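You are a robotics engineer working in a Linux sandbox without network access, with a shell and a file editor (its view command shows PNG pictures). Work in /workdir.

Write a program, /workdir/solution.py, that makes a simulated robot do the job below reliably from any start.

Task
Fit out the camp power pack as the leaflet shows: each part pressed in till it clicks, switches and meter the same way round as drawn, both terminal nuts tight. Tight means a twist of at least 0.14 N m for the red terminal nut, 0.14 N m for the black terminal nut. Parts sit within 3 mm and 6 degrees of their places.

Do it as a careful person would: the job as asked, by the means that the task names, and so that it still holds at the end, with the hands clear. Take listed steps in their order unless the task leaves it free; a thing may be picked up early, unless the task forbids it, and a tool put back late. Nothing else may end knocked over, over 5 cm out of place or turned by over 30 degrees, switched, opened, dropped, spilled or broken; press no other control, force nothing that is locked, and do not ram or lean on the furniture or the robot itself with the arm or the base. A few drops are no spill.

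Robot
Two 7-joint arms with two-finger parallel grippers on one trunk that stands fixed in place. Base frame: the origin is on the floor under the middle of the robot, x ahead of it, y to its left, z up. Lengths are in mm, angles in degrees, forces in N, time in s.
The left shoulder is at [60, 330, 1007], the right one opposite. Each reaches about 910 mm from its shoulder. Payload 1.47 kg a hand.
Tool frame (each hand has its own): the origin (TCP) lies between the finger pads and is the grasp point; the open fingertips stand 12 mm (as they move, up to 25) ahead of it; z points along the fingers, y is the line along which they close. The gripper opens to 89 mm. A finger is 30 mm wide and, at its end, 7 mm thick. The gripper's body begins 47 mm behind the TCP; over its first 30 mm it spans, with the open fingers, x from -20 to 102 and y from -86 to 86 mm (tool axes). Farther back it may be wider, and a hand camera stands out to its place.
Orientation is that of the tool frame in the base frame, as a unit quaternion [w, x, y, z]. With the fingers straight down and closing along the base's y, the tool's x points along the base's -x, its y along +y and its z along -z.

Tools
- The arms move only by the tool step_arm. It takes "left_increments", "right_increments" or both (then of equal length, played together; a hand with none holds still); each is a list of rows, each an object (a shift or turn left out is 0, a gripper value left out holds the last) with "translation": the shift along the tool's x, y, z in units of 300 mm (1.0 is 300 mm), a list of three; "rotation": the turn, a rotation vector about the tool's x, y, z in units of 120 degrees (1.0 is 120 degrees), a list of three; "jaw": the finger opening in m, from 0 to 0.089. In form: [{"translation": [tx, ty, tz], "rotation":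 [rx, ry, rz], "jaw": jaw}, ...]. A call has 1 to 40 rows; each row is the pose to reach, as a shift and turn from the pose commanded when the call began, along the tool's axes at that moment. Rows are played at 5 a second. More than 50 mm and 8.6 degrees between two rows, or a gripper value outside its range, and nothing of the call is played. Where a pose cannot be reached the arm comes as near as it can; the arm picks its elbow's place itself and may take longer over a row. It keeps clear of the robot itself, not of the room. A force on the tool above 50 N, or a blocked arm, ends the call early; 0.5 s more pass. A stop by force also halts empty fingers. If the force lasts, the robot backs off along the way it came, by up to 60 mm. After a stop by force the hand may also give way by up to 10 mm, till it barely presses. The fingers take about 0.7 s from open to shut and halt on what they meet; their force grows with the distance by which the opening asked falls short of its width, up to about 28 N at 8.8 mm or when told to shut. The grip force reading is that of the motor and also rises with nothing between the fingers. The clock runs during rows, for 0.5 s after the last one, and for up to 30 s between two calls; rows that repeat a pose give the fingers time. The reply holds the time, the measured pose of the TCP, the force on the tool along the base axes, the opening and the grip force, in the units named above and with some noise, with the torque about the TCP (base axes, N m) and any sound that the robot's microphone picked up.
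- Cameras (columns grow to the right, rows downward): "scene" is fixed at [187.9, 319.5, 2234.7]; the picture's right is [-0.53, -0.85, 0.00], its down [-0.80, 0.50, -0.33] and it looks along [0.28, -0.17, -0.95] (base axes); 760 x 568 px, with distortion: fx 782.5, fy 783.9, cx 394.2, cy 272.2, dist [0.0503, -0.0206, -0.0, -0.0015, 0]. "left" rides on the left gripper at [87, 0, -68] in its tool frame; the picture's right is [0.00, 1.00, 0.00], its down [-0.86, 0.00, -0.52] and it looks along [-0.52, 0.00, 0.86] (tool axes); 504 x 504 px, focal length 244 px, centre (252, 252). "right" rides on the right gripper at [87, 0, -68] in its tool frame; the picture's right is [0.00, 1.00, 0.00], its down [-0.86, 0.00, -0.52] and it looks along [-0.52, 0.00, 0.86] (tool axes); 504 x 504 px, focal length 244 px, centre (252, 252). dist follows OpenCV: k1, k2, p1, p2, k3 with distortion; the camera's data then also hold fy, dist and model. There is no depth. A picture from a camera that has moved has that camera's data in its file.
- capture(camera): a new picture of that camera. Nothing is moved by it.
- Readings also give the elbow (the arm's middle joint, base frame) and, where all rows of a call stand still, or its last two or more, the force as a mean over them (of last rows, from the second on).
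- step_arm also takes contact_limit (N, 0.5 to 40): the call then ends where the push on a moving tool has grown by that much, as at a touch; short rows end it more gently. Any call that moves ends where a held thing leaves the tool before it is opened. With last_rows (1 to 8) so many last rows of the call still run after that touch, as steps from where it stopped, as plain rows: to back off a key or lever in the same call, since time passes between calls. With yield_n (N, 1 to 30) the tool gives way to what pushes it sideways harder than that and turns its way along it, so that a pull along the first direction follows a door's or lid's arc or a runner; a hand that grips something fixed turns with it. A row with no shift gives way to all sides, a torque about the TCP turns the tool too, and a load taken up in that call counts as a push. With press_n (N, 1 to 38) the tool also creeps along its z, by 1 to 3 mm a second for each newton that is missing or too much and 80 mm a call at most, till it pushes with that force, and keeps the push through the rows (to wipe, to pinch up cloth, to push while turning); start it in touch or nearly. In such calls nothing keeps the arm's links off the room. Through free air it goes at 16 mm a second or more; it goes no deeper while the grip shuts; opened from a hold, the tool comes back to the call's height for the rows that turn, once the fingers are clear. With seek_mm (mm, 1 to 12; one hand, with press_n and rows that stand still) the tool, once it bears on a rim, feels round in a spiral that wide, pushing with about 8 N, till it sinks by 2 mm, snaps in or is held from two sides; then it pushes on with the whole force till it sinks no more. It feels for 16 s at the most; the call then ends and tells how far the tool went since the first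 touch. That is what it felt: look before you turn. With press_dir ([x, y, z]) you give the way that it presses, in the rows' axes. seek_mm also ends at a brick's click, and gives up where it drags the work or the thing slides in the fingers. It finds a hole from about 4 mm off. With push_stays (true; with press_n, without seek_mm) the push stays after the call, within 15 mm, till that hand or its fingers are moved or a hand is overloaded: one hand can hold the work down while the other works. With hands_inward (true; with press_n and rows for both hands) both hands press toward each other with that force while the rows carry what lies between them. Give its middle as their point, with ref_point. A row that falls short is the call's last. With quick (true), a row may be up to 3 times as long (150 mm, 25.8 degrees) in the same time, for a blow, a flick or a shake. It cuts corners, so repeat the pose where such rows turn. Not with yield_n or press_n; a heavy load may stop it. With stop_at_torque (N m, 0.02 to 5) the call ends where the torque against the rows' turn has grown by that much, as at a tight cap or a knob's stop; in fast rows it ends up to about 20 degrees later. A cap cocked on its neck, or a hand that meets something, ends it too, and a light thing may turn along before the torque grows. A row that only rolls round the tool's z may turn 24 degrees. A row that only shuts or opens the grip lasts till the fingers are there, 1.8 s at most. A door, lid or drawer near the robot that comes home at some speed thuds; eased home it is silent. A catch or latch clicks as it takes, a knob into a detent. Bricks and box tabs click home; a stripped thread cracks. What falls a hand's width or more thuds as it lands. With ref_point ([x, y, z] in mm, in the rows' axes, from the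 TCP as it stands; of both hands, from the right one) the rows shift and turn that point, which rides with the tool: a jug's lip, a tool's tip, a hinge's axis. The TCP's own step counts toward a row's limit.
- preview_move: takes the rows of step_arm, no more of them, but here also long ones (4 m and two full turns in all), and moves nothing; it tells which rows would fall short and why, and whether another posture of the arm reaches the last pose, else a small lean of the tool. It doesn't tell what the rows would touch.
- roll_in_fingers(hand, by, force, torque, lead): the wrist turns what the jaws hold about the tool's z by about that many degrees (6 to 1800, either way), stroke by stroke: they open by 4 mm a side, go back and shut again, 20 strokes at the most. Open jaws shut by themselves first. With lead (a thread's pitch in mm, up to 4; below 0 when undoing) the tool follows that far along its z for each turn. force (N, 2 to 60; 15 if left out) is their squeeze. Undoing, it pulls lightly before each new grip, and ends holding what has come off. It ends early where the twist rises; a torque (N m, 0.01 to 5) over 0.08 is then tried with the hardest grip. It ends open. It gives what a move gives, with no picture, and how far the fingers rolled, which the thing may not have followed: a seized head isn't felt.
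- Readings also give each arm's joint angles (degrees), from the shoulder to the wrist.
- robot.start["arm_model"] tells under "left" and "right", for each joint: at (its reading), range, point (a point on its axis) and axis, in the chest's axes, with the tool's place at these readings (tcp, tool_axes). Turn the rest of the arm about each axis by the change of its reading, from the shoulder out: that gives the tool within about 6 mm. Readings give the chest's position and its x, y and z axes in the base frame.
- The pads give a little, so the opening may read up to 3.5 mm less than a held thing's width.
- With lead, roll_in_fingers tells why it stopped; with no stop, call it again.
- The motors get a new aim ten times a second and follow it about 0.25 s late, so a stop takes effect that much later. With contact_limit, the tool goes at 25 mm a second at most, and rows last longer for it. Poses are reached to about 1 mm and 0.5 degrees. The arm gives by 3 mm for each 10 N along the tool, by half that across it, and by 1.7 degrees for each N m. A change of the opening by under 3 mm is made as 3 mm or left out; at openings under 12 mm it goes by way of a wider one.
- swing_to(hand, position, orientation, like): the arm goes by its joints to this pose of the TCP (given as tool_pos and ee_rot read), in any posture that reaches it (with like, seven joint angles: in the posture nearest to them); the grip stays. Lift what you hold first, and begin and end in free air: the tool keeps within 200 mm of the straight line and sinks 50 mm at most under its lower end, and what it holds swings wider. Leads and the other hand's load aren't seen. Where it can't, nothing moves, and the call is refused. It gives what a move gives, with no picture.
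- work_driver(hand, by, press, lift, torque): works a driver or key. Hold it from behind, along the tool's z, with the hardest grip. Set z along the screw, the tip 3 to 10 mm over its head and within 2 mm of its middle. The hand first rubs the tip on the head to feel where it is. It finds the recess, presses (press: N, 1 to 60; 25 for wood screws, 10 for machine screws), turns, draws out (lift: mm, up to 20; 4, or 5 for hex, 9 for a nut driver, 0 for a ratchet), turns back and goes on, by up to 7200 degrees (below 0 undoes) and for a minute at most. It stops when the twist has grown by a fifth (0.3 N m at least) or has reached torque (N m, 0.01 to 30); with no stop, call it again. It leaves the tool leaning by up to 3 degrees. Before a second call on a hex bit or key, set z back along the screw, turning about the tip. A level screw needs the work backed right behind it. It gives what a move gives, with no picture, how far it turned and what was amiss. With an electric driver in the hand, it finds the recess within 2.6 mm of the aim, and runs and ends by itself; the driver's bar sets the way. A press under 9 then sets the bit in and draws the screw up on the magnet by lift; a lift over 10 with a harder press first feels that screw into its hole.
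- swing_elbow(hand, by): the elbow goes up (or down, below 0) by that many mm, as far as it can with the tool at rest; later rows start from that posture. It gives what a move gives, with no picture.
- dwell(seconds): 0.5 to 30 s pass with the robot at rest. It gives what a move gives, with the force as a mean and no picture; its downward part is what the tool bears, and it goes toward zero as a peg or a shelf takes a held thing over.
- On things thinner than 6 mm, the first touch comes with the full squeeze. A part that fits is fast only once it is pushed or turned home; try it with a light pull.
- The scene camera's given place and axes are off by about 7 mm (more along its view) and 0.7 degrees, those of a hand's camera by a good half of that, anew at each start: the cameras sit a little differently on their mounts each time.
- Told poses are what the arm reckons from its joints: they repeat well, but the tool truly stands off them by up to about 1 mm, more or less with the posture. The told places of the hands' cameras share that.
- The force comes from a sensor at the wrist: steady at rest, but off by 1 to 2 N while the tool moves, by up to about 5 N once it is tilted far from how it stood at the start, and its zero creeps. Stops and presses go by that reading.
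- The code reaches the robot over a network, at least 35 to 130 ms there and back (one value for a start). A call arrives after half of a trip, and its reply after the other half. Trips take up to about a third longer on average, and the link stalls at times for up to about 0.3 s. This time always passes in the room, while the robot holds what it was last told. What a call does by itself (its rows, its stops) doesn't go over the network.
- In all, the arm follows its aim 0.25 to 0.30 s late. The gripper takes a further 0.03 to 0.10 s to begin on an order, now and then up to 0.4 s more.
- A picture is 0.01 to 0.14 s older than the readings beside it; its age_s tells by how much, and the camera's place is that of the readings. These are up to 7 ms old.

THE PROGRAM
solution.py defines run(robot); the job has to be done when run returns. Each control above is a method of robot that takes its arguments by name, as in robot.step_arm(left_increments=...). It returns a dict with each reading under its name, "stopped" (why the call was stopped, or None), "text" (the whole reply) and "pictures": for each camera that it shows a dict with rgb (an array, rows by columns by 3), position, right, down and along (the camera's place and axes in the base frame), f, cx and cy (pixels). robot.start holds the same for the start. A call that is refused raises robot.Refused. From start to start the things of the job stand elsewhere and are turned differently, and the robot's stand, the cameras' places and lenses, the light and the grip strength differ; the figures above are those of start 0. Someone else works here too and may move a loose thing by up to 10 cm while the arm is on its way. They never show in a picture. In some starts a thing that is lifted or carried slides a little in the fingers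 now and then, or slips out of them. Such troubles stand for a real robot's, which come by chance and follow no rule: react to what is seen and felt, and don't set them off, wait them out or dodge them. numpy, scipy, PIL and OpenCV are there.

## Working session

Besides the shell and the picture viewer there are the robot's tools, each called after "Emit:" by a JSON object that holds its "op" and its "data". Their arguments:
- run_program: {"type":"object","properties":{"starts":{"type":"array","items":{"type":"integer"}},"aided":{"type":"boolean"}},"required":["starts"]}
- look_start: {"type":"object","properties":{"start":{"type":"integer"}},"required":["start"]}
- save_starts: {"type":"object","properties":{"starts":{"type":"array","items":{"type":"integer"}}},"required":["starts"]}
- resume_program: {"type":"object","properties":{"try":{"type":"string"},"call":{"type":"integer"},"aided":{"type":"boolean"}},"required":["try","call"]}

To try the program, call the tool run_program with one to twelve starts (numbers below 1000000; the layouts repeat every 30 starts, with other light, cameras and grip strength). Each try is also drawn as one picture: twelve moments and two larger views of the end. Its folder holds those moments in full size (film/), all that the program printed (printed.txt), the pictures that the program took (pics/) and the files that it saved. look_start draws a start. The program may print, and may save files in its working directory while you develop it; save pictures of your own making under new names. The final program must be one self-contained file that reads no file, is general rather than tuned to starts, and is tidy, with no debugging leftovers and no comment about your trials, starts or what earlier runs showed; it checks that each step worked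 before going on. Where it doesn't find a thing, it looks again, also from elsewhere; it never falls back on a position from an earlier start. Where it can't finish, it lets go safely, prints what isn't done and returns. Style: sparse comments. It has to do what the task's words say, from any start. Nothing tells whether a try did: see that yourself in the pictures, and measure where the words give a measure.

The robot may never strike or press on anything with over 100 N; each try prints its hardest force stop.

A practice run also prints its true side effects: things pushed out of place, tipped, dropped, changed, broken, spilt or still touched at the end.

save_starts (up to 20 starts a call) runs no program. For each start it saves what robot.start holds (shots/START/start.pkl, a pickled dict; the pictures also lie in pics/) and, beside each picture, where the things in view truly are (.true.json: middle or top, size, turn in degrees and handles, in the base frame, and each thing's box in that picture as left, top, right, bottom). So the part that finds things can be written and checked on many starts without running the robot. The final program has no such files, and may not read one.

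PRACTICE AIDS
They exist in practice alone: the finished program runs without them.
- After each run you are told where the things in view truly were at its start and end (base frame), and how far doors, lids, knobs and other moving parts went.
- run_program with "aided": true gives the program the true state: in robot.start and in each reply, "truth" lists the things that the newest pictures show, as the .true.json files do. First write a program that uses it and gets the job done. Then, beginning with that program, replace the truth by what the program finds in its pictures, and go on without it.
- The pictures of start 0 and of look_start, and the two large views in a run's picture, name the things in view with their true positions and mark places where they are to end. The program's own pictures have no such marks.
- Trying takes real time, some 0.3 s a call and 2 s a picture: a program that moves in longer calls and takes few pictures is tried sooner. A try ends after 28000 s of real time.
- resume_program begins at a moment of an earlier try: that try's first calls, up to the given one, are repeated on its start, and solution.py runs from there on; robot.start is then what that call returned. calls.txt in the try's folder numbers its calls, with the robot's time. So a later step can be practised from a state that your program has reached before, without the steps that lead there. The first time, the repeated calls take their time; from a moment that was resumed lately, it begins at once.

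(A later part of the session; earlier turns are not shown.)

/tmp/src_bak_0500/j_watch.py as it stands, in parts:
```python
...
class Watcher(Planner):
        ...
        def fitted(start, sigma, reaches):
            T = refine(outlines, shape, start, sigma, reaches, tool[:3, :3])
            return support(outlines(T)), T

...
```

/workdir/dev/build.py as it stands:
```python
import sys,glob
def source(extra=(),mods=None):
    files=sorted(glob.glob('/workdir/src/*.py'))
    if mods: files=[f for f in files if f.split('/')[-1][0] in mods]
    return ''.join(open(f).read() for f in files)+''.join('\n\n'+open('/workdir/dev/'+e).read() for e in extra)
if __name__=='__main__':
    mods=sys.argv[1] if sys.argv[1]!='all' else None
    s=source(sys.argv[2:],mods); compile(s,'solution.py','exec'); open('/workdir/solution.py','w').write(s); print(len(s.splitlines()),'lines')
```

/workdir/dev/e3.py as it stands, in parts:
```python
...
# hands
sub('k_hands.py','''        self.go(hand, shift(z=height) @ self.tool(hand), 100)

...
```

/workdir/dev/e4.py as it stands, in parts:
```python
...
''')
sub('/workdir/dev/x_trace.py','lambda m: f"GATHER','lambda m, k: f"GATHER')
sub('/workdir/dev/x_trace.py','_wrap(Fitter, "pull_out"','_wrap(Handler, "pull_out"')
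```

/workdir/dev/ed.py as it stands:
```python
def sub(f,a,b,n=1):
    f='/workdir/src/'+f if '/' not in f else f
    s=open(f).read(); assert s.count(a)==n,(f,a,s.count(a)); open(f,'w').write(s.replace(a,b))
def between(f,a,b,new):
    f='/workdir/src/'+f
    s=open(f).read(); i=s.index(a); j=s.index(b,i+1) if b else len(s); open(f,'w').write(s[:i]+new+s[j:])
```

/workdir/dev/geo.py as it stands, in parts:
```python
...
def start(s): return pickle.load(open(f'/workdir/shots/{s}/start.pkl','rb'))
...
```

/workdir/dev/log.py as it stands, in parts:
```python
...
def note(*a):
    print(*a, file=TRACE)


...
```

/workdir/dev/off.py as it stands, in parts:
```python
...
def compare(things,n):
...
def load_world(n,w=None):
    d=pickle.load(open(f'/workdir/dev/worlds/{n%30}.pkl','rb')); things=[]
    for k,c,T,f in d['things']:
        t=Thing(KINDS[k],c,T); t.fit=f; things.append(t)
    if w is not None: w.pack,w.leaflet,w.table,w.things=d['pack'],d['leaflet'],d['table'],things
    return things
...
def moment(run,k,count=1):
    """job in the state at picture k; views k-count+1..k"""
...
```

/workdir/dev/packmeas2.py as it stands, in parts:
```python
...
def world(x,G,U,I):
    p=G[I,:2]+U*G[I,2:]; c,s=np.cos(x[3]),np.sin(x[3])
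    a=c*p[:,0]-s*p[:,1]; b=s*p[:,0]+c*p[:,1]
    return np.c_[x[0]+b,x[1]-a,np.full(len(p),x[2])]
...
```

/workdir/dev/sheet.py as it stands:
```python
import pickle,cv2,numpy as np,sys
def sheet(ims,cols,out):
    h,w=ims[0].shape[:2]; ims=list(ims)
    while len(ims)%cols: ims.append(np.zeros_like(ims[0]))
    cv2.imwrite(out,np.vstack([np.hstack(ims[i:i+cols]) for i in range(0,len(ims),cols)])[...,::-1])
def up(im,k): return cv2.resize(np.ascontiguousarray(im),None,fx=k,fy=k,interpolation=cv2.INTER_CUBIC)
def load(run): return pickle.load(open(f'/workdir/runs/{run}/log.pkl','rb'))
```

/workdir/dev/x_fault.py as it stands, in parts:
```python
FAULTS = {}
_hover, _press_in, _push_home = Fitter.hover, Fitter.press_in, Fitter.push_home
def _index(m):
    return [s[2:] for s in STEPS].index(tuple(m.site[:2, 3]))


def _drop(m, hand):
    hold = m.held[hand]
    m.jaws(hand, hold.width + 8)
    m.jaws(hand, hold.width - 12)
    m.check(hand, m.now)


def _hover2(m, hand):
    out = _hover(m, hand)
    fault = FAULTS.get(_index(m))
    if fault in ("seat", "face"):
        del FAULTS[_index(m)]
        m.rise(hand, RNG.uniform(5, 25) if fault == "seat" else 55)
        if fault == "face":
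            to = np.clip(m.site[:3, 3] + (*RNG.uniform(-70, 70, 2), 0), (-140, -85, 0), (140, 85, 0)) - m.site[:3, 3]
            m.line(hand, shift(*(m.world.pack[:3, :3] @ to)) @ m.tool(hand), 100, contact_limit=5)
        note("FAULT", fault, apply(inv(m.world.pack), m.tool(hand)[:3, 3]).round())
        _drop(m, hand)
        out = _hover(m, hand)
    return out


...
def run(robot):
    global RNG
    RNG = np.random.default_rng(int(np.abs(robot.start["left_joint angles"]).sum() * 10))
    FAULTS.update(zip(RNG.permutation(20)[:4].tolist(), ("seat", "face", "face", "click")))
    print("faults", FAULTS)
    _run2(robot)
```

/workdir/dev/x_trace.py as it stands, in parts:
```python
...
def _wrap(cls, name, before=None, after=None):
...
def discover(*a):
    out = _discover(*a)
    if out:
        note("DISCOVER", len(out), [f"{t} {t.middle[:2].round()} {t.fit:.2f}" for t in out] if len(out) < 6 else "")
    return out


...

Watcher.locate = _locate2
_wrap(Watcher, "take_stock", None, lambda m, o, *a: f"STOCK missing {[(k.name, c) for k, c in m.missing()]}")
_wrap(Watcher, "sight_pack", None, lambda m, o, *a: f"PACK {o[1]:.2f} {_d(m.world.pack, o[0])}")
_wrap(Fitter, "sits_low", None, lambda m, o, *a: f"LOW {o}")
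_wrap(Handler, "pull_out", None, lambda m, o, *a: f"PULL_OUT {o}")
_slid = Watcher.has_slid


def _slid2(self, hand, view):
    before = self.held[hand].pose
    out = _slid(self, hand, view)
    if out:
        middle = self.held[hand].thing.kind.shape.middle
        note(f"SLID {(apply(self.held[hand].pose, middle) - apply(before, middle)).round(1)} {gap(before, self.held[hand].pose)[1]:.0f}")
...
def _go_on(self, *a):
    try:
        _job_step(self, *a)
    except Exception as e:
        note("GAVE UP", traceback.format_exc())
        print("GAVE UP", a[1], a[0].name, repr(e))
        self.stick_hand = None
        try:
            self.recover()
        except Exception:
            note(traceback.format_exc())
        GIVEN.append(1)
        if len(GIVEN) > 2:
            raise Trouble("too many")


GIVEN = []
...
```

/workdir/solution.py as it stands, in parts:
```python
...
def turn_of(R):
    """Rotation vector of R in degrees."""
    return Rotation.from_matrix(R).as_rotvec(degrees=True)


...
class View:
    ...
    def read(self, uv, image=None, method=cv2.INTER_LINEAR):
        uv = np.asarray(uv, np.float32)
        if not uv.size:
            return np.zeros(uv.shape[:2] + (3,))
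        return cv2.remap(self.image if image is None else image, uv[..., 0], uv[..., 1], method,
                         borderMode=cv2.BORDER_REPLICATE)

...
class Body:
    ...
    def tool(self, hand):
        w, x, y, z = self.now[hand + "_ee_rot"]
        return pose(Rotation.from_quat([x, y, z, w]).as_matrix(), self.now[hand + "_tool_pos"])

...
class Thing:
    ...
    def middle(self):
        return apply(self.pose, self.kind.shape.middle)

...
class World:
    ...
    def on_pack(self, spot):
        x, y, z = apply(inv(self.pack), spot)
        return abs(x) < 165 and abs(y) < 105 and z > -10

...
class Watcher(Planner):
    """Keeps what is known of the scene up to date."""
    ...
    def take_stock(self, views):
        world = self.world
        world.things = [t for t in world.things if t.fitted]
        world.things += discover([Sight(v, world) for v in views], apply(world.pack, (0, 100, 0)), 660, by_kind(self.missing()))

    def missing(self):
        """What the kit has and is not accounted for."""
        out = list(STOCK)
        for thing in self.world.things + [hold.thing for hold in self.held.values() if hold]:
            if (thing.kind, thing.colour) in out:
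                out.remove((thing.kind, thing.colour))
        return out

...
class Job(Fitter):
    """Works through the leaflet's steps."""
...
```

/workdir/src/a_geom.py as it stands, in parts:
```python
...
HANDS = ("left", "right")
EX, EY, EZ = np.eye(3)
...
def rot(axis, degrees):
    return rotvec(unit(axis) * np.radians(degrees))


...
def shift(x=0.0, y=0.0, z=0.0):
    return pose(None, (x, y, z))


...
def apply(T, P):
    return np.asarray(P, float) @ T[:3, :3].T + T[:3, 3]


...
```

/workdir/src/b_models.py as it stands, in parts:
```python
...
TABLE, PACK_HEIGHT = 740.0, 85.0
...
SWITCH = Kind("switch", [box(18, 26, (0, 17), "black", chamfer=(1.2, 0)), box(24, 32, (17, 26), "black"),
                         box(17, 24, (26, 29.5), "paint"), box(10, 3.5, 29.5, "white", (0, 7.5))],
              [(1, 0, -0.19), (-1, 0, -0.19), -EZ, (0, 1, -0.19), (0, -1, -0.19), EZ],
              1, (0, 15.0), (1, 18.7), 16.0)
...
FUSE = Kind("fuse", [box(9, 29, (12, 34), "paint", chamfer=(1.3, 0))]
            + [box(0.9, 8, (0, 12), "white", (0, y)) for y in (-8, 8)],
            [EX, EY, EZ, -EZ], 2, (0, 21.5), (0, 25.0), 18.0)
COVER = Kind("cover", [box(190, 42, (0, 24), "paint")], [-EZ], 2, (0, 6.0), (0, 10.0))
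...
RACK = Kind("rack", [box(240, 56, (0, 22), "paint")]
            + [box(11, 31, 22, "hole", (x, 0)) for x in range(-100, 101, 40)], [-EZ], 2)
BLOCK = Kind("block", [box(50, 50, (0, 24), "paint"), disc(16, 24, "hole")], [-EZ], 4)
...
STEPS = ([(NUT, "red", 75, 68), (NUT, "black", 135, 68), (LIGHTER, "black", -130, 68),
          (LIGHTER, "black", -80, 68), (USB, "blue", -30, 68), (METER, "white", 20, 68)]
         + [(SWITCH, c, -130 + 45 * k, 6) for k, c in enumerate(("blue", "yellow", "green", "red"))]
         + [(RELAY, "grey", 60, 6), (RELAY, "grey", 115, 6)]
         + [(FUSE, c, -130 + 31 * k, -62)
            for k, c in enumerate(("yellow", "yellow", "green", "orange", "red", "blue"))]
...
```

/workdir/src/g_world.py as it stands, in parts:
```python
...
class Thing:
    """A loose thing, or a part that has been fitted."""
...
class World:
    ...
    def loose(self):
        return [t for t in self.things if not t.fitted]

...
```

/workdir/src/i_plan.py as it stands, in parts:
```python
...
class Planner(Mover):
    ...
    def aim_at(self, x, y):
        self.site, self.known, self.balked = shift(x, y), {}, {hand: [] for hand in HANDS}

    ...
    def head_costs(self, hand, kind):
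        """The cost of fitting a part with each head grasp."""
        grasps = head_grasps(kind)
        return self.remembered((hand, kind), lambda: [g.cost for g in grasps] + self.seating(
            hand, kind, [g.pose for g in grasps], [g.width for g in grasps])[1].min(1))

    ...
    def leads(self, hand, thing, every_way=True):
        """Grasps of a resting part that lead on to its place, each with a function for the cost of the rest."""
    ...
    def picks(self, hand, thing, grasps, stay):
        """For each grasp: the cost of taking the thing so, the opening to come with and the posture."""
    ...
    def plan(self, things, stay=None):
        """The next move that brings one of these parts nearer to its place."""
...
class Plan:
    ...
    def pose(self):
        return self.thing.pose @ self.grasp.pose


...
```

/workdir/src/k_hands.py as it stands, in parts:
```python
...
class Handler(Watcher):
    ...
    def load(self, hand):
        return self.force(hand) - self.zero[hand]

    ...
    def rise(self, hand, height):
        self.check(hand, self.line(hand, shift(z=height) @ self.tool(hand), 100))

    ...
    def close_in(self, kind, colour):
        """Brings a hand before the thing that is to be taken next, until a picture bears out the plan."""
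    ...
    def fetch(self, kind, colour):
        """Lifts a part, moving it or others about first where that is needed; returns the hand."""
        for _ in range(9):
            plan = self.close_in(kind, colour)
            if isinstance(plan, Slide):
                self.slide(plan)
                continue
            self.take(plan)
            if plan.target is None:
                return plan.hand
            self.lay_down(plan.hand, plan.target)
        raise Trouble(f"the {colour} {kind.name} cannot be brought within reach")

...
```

```bash
cd /workdir/dev; export OMP_NUM_THREADS=1 OPENBLAS_NUM_THREADS=1; cat > t_rests.py <<'EOF'
from off import *
n=int(sys.argv[1]) if len(sys.argv)>1 else 6
class R: start=start(n)
m=Job(R); load_world(n,m.world); w=m.world; allt=[t for t in w.things if t.kind in (RACK,BLOCK)]
seen=set(); fitted=[]
for kind,colour,x,y in STEPS:
    if (kind not in seen or kind is FUSE and x==-37) and kind is not COVER:
        seen.add(kind)
        for r in range(len(kind.rests)):
            out=[]
            for yaw,side in ((20,1),(110,-1),(200,1),(300,-1)):
                m.aim_at(x,y); P=apply(w.pack,(300*side,-20,0))
                t=Thing(kind,colour,pose(rot(EZ,yaw),(*P[:2],TABLE))@kind.rests[r]); t.fit=.8
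                w.things=fitted+[t]
                p=m.plan([t]); out.append(f"{p.cost:5.1f}"+('S' if isinstance(p,Slide) else ' ' if p.target is None else 'm%d'%Thing(kind,colour,p.target).rest))
            print(f"{kind.name:15s} rest {r} up={kind.rests[r][2,:3].round(1)}",*out,flush=True)
    t=Thing(kind,colour,w.pack@shift(x,y,-kind.sink)); t.fitted=True; fitted.append(t)
EOF
time python t_rests.py 6
```

```text
nut             rest 0 up=[0. 0. 1.]   1.9    2.1    1.9    2.1 
nut             rest 1 up=[-1.  -0.1  0. ]   3.3    3.3    3.5    3.4 
lighter outlet  rest 0 up=[0. 0. 1.]   1.4    1.4    1.4    1.4 
lighter outlet  rest 1 up=[-1.  -0.1  0.2]   2.9    2.9    2.7    3.2 
lighter outlet  rest 2 up=[-0.  0. -1.]   5.0    5.4    5.0    5.4 
USB outlet      rest 0 up=[0. 0. 1.]   1.5    1.6    1.5    1.6 
USB outlet      rest 1 up=[-1.  -0.1  0.2]   3.0    2.8    2.8    3.0 
USB outlet      rest 2 up=[-0.  0. -1.]   5.0    4.8    5.0    4.8 
volt meter      rest 0 up=[0. 0. 1.]   1.7    1.8    1.6    1.6 
volt meter      rest 1 up=[-1.  -0.1  0.2]   3.0    2.8    3.1    3.0 
volt meter      rest 2 up=[-0.  0. -1.]   5.0    4.8    5.3    5.1 
switch          rest 0 up=[-1.   0.   0.2]   2.6    3.0    2.7    2.8 
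switch          rest 1 up=[1.  0.  0.2]   2.7    2.9    2.7    2.8 
switch          rest 2 up=[0. 0. 1.]   1.6    1.7    1.4    1.4 
switch          rest 3 up=[-0.  -1.   0.2]   3.5    3.4    3.4    3.2 
switch          rest 4 up=[0.  1.  0.2]   3.5    3.5    3.4    3.2 
switch          rest 5 up=[-0.  0. -1.]   5.0    4.8    5.1    4.6 
relay           rest 0 up=[-1.  0.  0.]   2.2    2.2    2.3    2.4 
relay           rest 1 up=[0. 0. 1.]   0.6    0.6    0.6    0.7 
relay           rest 2 up=[-0.  0. -1.]   4.4    4.1    4.4    4.1 
fuse            rest 0 up=[-1.  0.  0.]   3.3    3.5    3.4    3.5 
fuse            rest 1 up=[-0. -1.  0.]   3.4    3.1    3.3    3.2 
fuse            rest 2 up=[-0.  0. -1.]   5.2    4.9    5.2    4.8 
fuse            rest 3 up=[0. 0. 1.]   2.1    2.0    2.1    2.1 
fuse            rest 0 up=[-1.  0.  0.]   3.0    3.1    3.1    3.0 
Still running in the background as job /tmp/bash_jobs.1000/cd6d74073968 (pid 5842).
```

```bash
cd /workdir/dev; export OMP_NUM_THREADS=1 OPENBLAS_NUM_THREADS=1; cat /tmp/bash_jobs.1000/cd6d74073968/stdout | tail -9; cat > t_q.py <<'EOF'
from off import *
m,vs=moment('029_start36',71); t=[t for t in m.world.loose() if t.kind is SWITCH and t.colour=='yellow'][0]
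print(t.rest,t.middle,t.pose[:3,2])
for h in HANDS:
    print(h,'head',np.round(m.head_costs(h,SWITCH),1))
    L=m.leads(h,t)
    if L: 
        c=m.picks(h,t,[g for g,_ in L],None)[0]; print(' picks',c.round(1)); print(' then',np.round([f() for g,f in L],1))
EOF
timeout 500 python t_q.py
```

```text
relay           rest 0 up=[-1.  0.  0.]   2.2    2.2    2.3    2.4 
relay           rest 1 up=[0. 0. 1.]   0.6    0.6    0.6    0.7 
relay           rest 2 up=[-0.  0. -1.]   4.4    4.1    4.4    4.1 
fuse            rest 0 up=[-1.  0.  0.]   3.3    3.5    3.4    3.5 
fuse            rest 1 up=[-0. -1.  0.]   3.4    3.1    3.3    3.2 
fuse            rest 2 up=[-0.  0. -1.]   5.2    4.9    5.2    4.8 
fuse            rest 3 up=[0. 0. 1.]   2.1    2.0    2.1    2.1 
fuse            rest 0 up=[-1.  0.  0.]   3.0    3.1    3.1    3.0 
fuse            rest 1 up=[-0. -1.  0.]   3.0    2.8    2.9    2.9 
0 [ 431.64 -328.71  751.37] [-0.49  0.85  0.19]
left head [1.3 1.6 1.6 2.  2.  2.6 2.6 3.4 3.4 1.4 1.6 1.6 2.3 2.1 3.  2.7 3.8 3.7 1.2 1.5 1.4 1.9 1.8 2.6 2.4 3.4 3.1 1.1 1.4 1.3 1.9 1.8 2.6 2.3 3.6 3.1]
 picks [inf inf inf inf inf inf inf inf inf inf inf inf]
 then [1.9 2.2 2.2 2.8 4.4 6.  2.2 3.  2.3 3.  4.4 6.1]
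right head [1.2 1.4 1.4 1.9 1.8 2.5 2.3 3.4 3.1 1.4 1.6 1.6 2.1 2.1 2.7 2.7 3.6 3.5 1.4 1.6 1.6 2.  2.  2.6 2.6 3.3 3.4 1.1 1.4 1.3 1.9 1.8 2.6 2.4 3.4 3.4]
 picks [0.7 1.2 1.2 1.6 2.1 2.7 0.9 1.2 1.2 1.2 1.4 1.6]
 then [2.1 2.7 2.5 3.3 4.7 6.4 1.9 2.7 2.3 3.  4.4 6.1]
```

```bash
cd /workdir/dev; export OMP_NUM_THREADS=1 OPENBLAS_NUM_THREADS=1; sed -i 's/^m,vs=moment(.*71); /m,vs=moment("029_start36",int(sys.argv[1])); /' t_q.py; timeout 500 python t_q.py 76 | cut -c1-150;  cat /tmp/bash_jobs.1000/cd6d74073968/stdout | tail -5; top -bn1 | head -12 | tail -6
```

```text
1 [ 439.28 -368.48  751.37] [-0.71  0.68  0.19]
left head [1.3 1.6 1.6 2.  2.  2.6 2.6 3.4 3.4 1.4 1.6 1.6 2.3 2.1 3.  2.7 3.8 3.7 1.2 1.5 1.4 1.9 1.8 2.6 2.4 3.4 3.1 1.1 1.4 1.3 1.9 1.8 2.6 2.3 3.6
 picks [inf inf inf inf inf inf inf inf inf inf inf inf]
 then [2.1 2.5 2.9 3.1 4.6 6.2 2.1 2.3 2.6 3.  4.5 6.2]
right head [1.2 1.4 1.4 1.9 1.8 2.5 2.3 3.4 3.1 1.4 1.6 1.6 2.1 2.1 2.7 2.7 3.6 3.5 1.4 1.6 1.6 2.  2.  2.6 2.6 3.3 3.4 1.1 1.4 1.3 1.9 1.8 2.6 2.4 3.
 picks [0.9 1.4 1.5 1.8 2.1 2.2 0.7 1.1 1.4 1.5 2.9 inf]
 then [2.  2.3 2.8 2.9 4.2 6.  2.  2.4 2.3 3.1 4.6 6.3]
fuse            rest 1 up=[-0. -1.  0.]   3.0    2.8    2.9    2.9 
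fuse            rest 2 up=[-0.  0. -1.]   5.1    5.0    5.1    5.1 
fuse            rest 3 up=[0. 0. 1.]   1.3    1.3    1.3    1.3 
key             rest 0 up=[-0.  -0.9 -0.4]   3.2    3.1    3.1    3.2 
key             rest 1 up=[-1.  0.  0.]   2.8    3.1    3.2    3.1 
  PID USER      PR  NI    VIRT    RES    SHR S  %CPU  %MEM     TIME+ COMMAND
 5845 agent     20   0  429244 126148  47820 R 100.0   3.1  10:23.52 python3.13
    1 root      10 -10   67472  14492   9956 S   0.0   0.4   3:07.84 process_a+
    2 root      20   0       0      0      0 S   0.0   0.0   0:00.00 kthreadd
    3 root      20   0       0      0      0 S   0.0   0.0   0:00.00 pool_work+
    4 root       0 -20       0      0      0 I   0.0   0.0   0:00.00 kworker/R+
```

```bash
cd /workdir/dev; export OMP_NUM_THREADS=1 OPENBLAS_NUM_THREADS=1; kill -- -$(cat /tmp/bash_jobs.1000/cd6d74073968/pid) 2>/dev/null; cat > e5.py <<'EOF'
from ed import *
sub('k_hands.py','''            plan = self.close_in(kind, colour)
            if isinstance(plan, Slide):
''','''            plan = self.close_in(kind, colour)
            if self.world.on_pack(plan.thing.middle):
                self.known = {}
            if isinstance(plan, Slide):
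''')
sub('/workdir/dev/x_trace.py','''Watcher.locate = _locate2
''','''Watcher.locate = _locate2
_marks = Watcher.read_marks


def _marks2(self, hand, view):
    before = self.held[hand].pose
    _marks(self, hand, view)
    note(f"MARKS {turn_of(before[:3, :3].T @ self.held[hand].pose[:3, :3])[2]:.1f}")


Watcher.read_marks = _marks2
_wrap(Watcher, "search", lambda m, k, c: f"SEARCH {c} {k.name}" if (k, c) in m.missing() else "")
''')
sub('/workdir/dev/x_trace.py','''f"{t} {t.middle[:2].round()} {t.fit:.2f}"''','''f"{t} {t.middle.round()} r{t.rest} {t.fit:.2f}"''')
sub('/workdir/dev/x_trace.py','''        GIVEN.append(1)
''','''        GIVEN.append(1)
        self.fallen, self.mislaid = [], []
''')
sub('/workdir/dev/x_fault.py','''    out = _hover(m, hand)
    fault = FAULTS.get(_index(m))
''','''    fault = FAULTS.get(_index(m))
    if fault == "up":
        del FAULTS[_index(m)]
        m.rise(hand, max(920 - m.tool(hand)[2, 3], 1))
        note("FAULT up", m.tool(hand)[:3, 3].round())
        _drop(m, hand)
    out = _hover(m, hand)
''')
sub('/workdir/dev/x_fault.py','''zip(RNG.permutation(20)[:4].tolist(), ("seat", "face", "face", "click")))
''','''zip(RNG.permutation(20)[:6].tolist(), ("seat", "face", "face", "face", "up", "click")))
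    if RNG.random() < 0.5:
        FAULTS[18] = "face"
''')
EOF
PYTHONPATH=. python e5.py; cat > chk.py <<'EOF'
import ast,builtins,sys,re
src=open('/workdir/solution.py').read(); tree=ast.parse(src)
defined=set(dir(builtins))
for n in ast.walk(tree):
    if isinstance(n,(ast.FunctionDef,ast.ClassDef)): defined.add(n.name)
    elif isinstance(n,ast.Name) and isinstance(n.ctx,ast.Store): defined.add(n.id)
    elif isinstance(n,ast.arg): defined.add(n.arg)
    elif isinstance(n,ast.alias): defined.add((n.asname or n.name).split('.')[0])
    elif isinstance(n,ast.ExceptHandler) and n.name: defined.add(n.name)
print('undefined',{n.id for n in ast.walk(tree) if isinstance(n,ast.Name) and n.id not in defined})
attrs={n.attr for n in ast.walk(tree) if isinstance(n,ast.Attribute) and isinstance(n.ctx,ast.Store)}|{n.name for n in ast.walk(tree) if isinstance(n,ast.FunctionDef)}
print('self attrs',{n.attr for n in ast.walk(tree) if isinstance(n,ast.Attribute) and isinstance(n.value,ast.Name) and n.value.id=='self' and n.attr not in attrs})
used={n.id for n in ast.walk(tree) if isinstance(n,ast.Name) and isinstance(n.ctx,ast.Load)}|{n.attr for n in ast.walk(tree) if isinstance(n,ast.Attribute) and isinstance(n.ctx,ast.Load)}
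print('unused',[n.name for n in ast.walk(tree) if isinstance(n,(ast.FunctionDef,ast.ClassDef)) and n.name not in used and not n.name.startswith('__')],
      [t.id for n in tree.body if isinstance(n,ast.Assign) for t in ast.walk(n) if isinstance(t,ast.Name) and isinstance(t.ctx,ast.Store) and t.id not in used],
      [a for a in attrs if a not in used and not a.startswith('__')])
print('longest',max(map(len,src.splitlines())))
EOF
python build.py all; python chk.py; python build.py all log.py x_trace.py x_fault.py; python - <<'EOF'
from off import *
# survey perception must be unchanged on the table
for run in ('029_start30','029_start53'):
    L,S=[pickle.load(open(f'/workdir/runs/{run}/{f}.pkl','rb')) for f in ('log','states')]
    k=max(k for k in S if isinstance(k,int) and S[k]['table'] is None)
    m,vs=moment(run,k+1,k+2); t0=time.time(); m.take_stock(vs[:-1]); print(run,k,len(m.world.things),m.missing(),compare(m.world.things,int(run[-2:]))[1],time.time()-t0)
EOF
```

```text
2687 lines
undefined set()
self attrs set()
unused ['run', 'on_plane'] [] ['on_plane', 'run']
longest 137
2978 lines
029_start30 19 22 [] [] 25.85833978652954
029_start53 19 22 [] [] 32.11836814880371
```

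```bash
cd /workdir; ls; ls dev; wc -l src/*.py dev/src/*.py 2>/dev/null; wc -l solution.py; cat dev/ev.sh; cat dev/x_fault.py src/x_fault.py 2>/dev/null; ps aux | grep python | head
```

```text
dev
pics
runs
shots
solution.py
src
start0
allplans.sh
build.py
cal2.pkl
chk.py
dims.py
dims2.py
dims3.py
drops.pkl
e1.py
e2.py
e3.py
e4.py
e5.py
ed.py
ev.sh
ex1.py
ex2.py
ex3.py
f.sh
fits.py
geo.py
held.pkl
lib0.py
log.py
mk_drops.py
mkheld.py
off.py
ortho.py
packmeas.py
packmeas2.py
packs.pkl
pics.py
seg.sh
sheet.py
t_arm.py
t_cal.py
t_cov.py
t_cov2.py
t_drops.py
t_grasp.py
t_held.py
t_hov.py
t_loc.py
t_margin.py
t_pack.py
t_plan.py
t_q.py
t_rests.py
t_scan.py
t_show.py
t_stock.py
t_table.py
t_tmp.py
t_why.py
t_yaw.py
t_yaw2.py
t_yaw3.py
tr.sh
worlds
x_base.py
x_drag.py
x_e1.py
x_e2.py
x_e3.py
x_e4.py
x_fault.py
x_hand.py
x_phys.py
x_prev.py
x_survey.py
x_trace.py
x_w1.py
   258 src/a_geom.py
   101 src/b_models.py
   215 src/c_view.py
   182 src/d_arm.py
   103 src/e_find.py
   219 src/e_stock.py
   111 src/f_grasp.py
   107 src/g_world.py
   164 src/h_move.py
   391 src/i_plan.py
   225 src/j_watch.py
   255 src/k_hands.py
   244 src/l_fit.py
   112 src/m_job.py
  2687 total
2978 solution.py
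#!/bin/bash
# events only
grep -vE "^   [0-9]+ |^     twist|^(TAKE|FIT|CLOSE_IN|HAND_OVER)$|^$" /workdir/runs/$1/trace.txt | sed -E 's/ \([0-9.]+s\)$//; s/ +/ /g; s/\[ /[/g; s/ \]/]/g'
FAULTS = {}
_hover, _press_in, _push_home = Fitter.hover, Fitter.press_in, Fitter.push_home


def _index(m):
    return [s[2:] for s in STEPS].index(tuple(m.site[:2, 3]))


def _drop(m, hand):
    hold = m.held[hand]
    m.jaws(hand, hold.width + 8)
    m.jaws(hand, hold.width - 12)
    m.check(hand, m.now)


def _hover2(m, hand):
    fault = FAULTS.get(_index(m))
    if fault == "up":
        del FAULTS[_index(m)]
        m.rise(hand, max(920 - m.tool(hand)[2, 3], 1))
        note("FAULT up", m.tool(hand)[:3, 3].round())
        _drop(m, hand)
    out = _hover(m, hand)
    if fault in ("seat", "face"):
        del FAULTS[_index(m)]
        m.rise(hand, RNG.uniform(5, 25) if fault == "seat" else 55)
        if fault == "face":
            to = np.clip(m.site[:3, 3] + (*RNG.uniform(-70, 70, 2), 0), (-140, -85, 0), (140, 85, 0)) - m.site[:3, 3]
            m.line(hand, shift(*(m.world.pack[:3, :3] @ to)) @ m.tool(hand), 100, contact_limit=5)
        note("FAULT", fault, apply(inv(m.world.pack), m.tool(hand)[:3, 3]).round())
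        _drop(m, hand)
        out = _hover(m, hand)
    return out


def _press_in2(m, hand, seat):
    global FIRM
    firm = FIRM
    if FAULTS.get(_index(m)) == "click":
        FIRM = (8,)
    try:
        return _press_in(m, hand, seat)
    finally:
        FIRM = firm


def _push_home2(m, hand, thing):
    if FAULTS.get(_index(m)) == "click":
        del FAULTS[_index(m)]
        note("FAULT click")
        return False
    return _push_home(m, hand, thing)


Fitter.hover, Fitter.press_in, Fitter.push_home = _hover2, _press_in2, _push_home2
_run2 = run


def run(robot):
    global RNG
    RNG = np.random.default_rng(int(np.abs(robot.start["left_joint angles"]).sum() * 10))
    FAULTS.update(zip(RNG.permutation(20)[:6].tolist(), ("seat", "face", "face", "face", "up", "click")))
    if RNG.random() < 0.5:
        FAULTS[18] = "face"
    print("faults", FAULTS)
    _run2(robot)
agent     6050  0.0  0.0   4320  2680 ?        S    07:50   0:00 grep python
```

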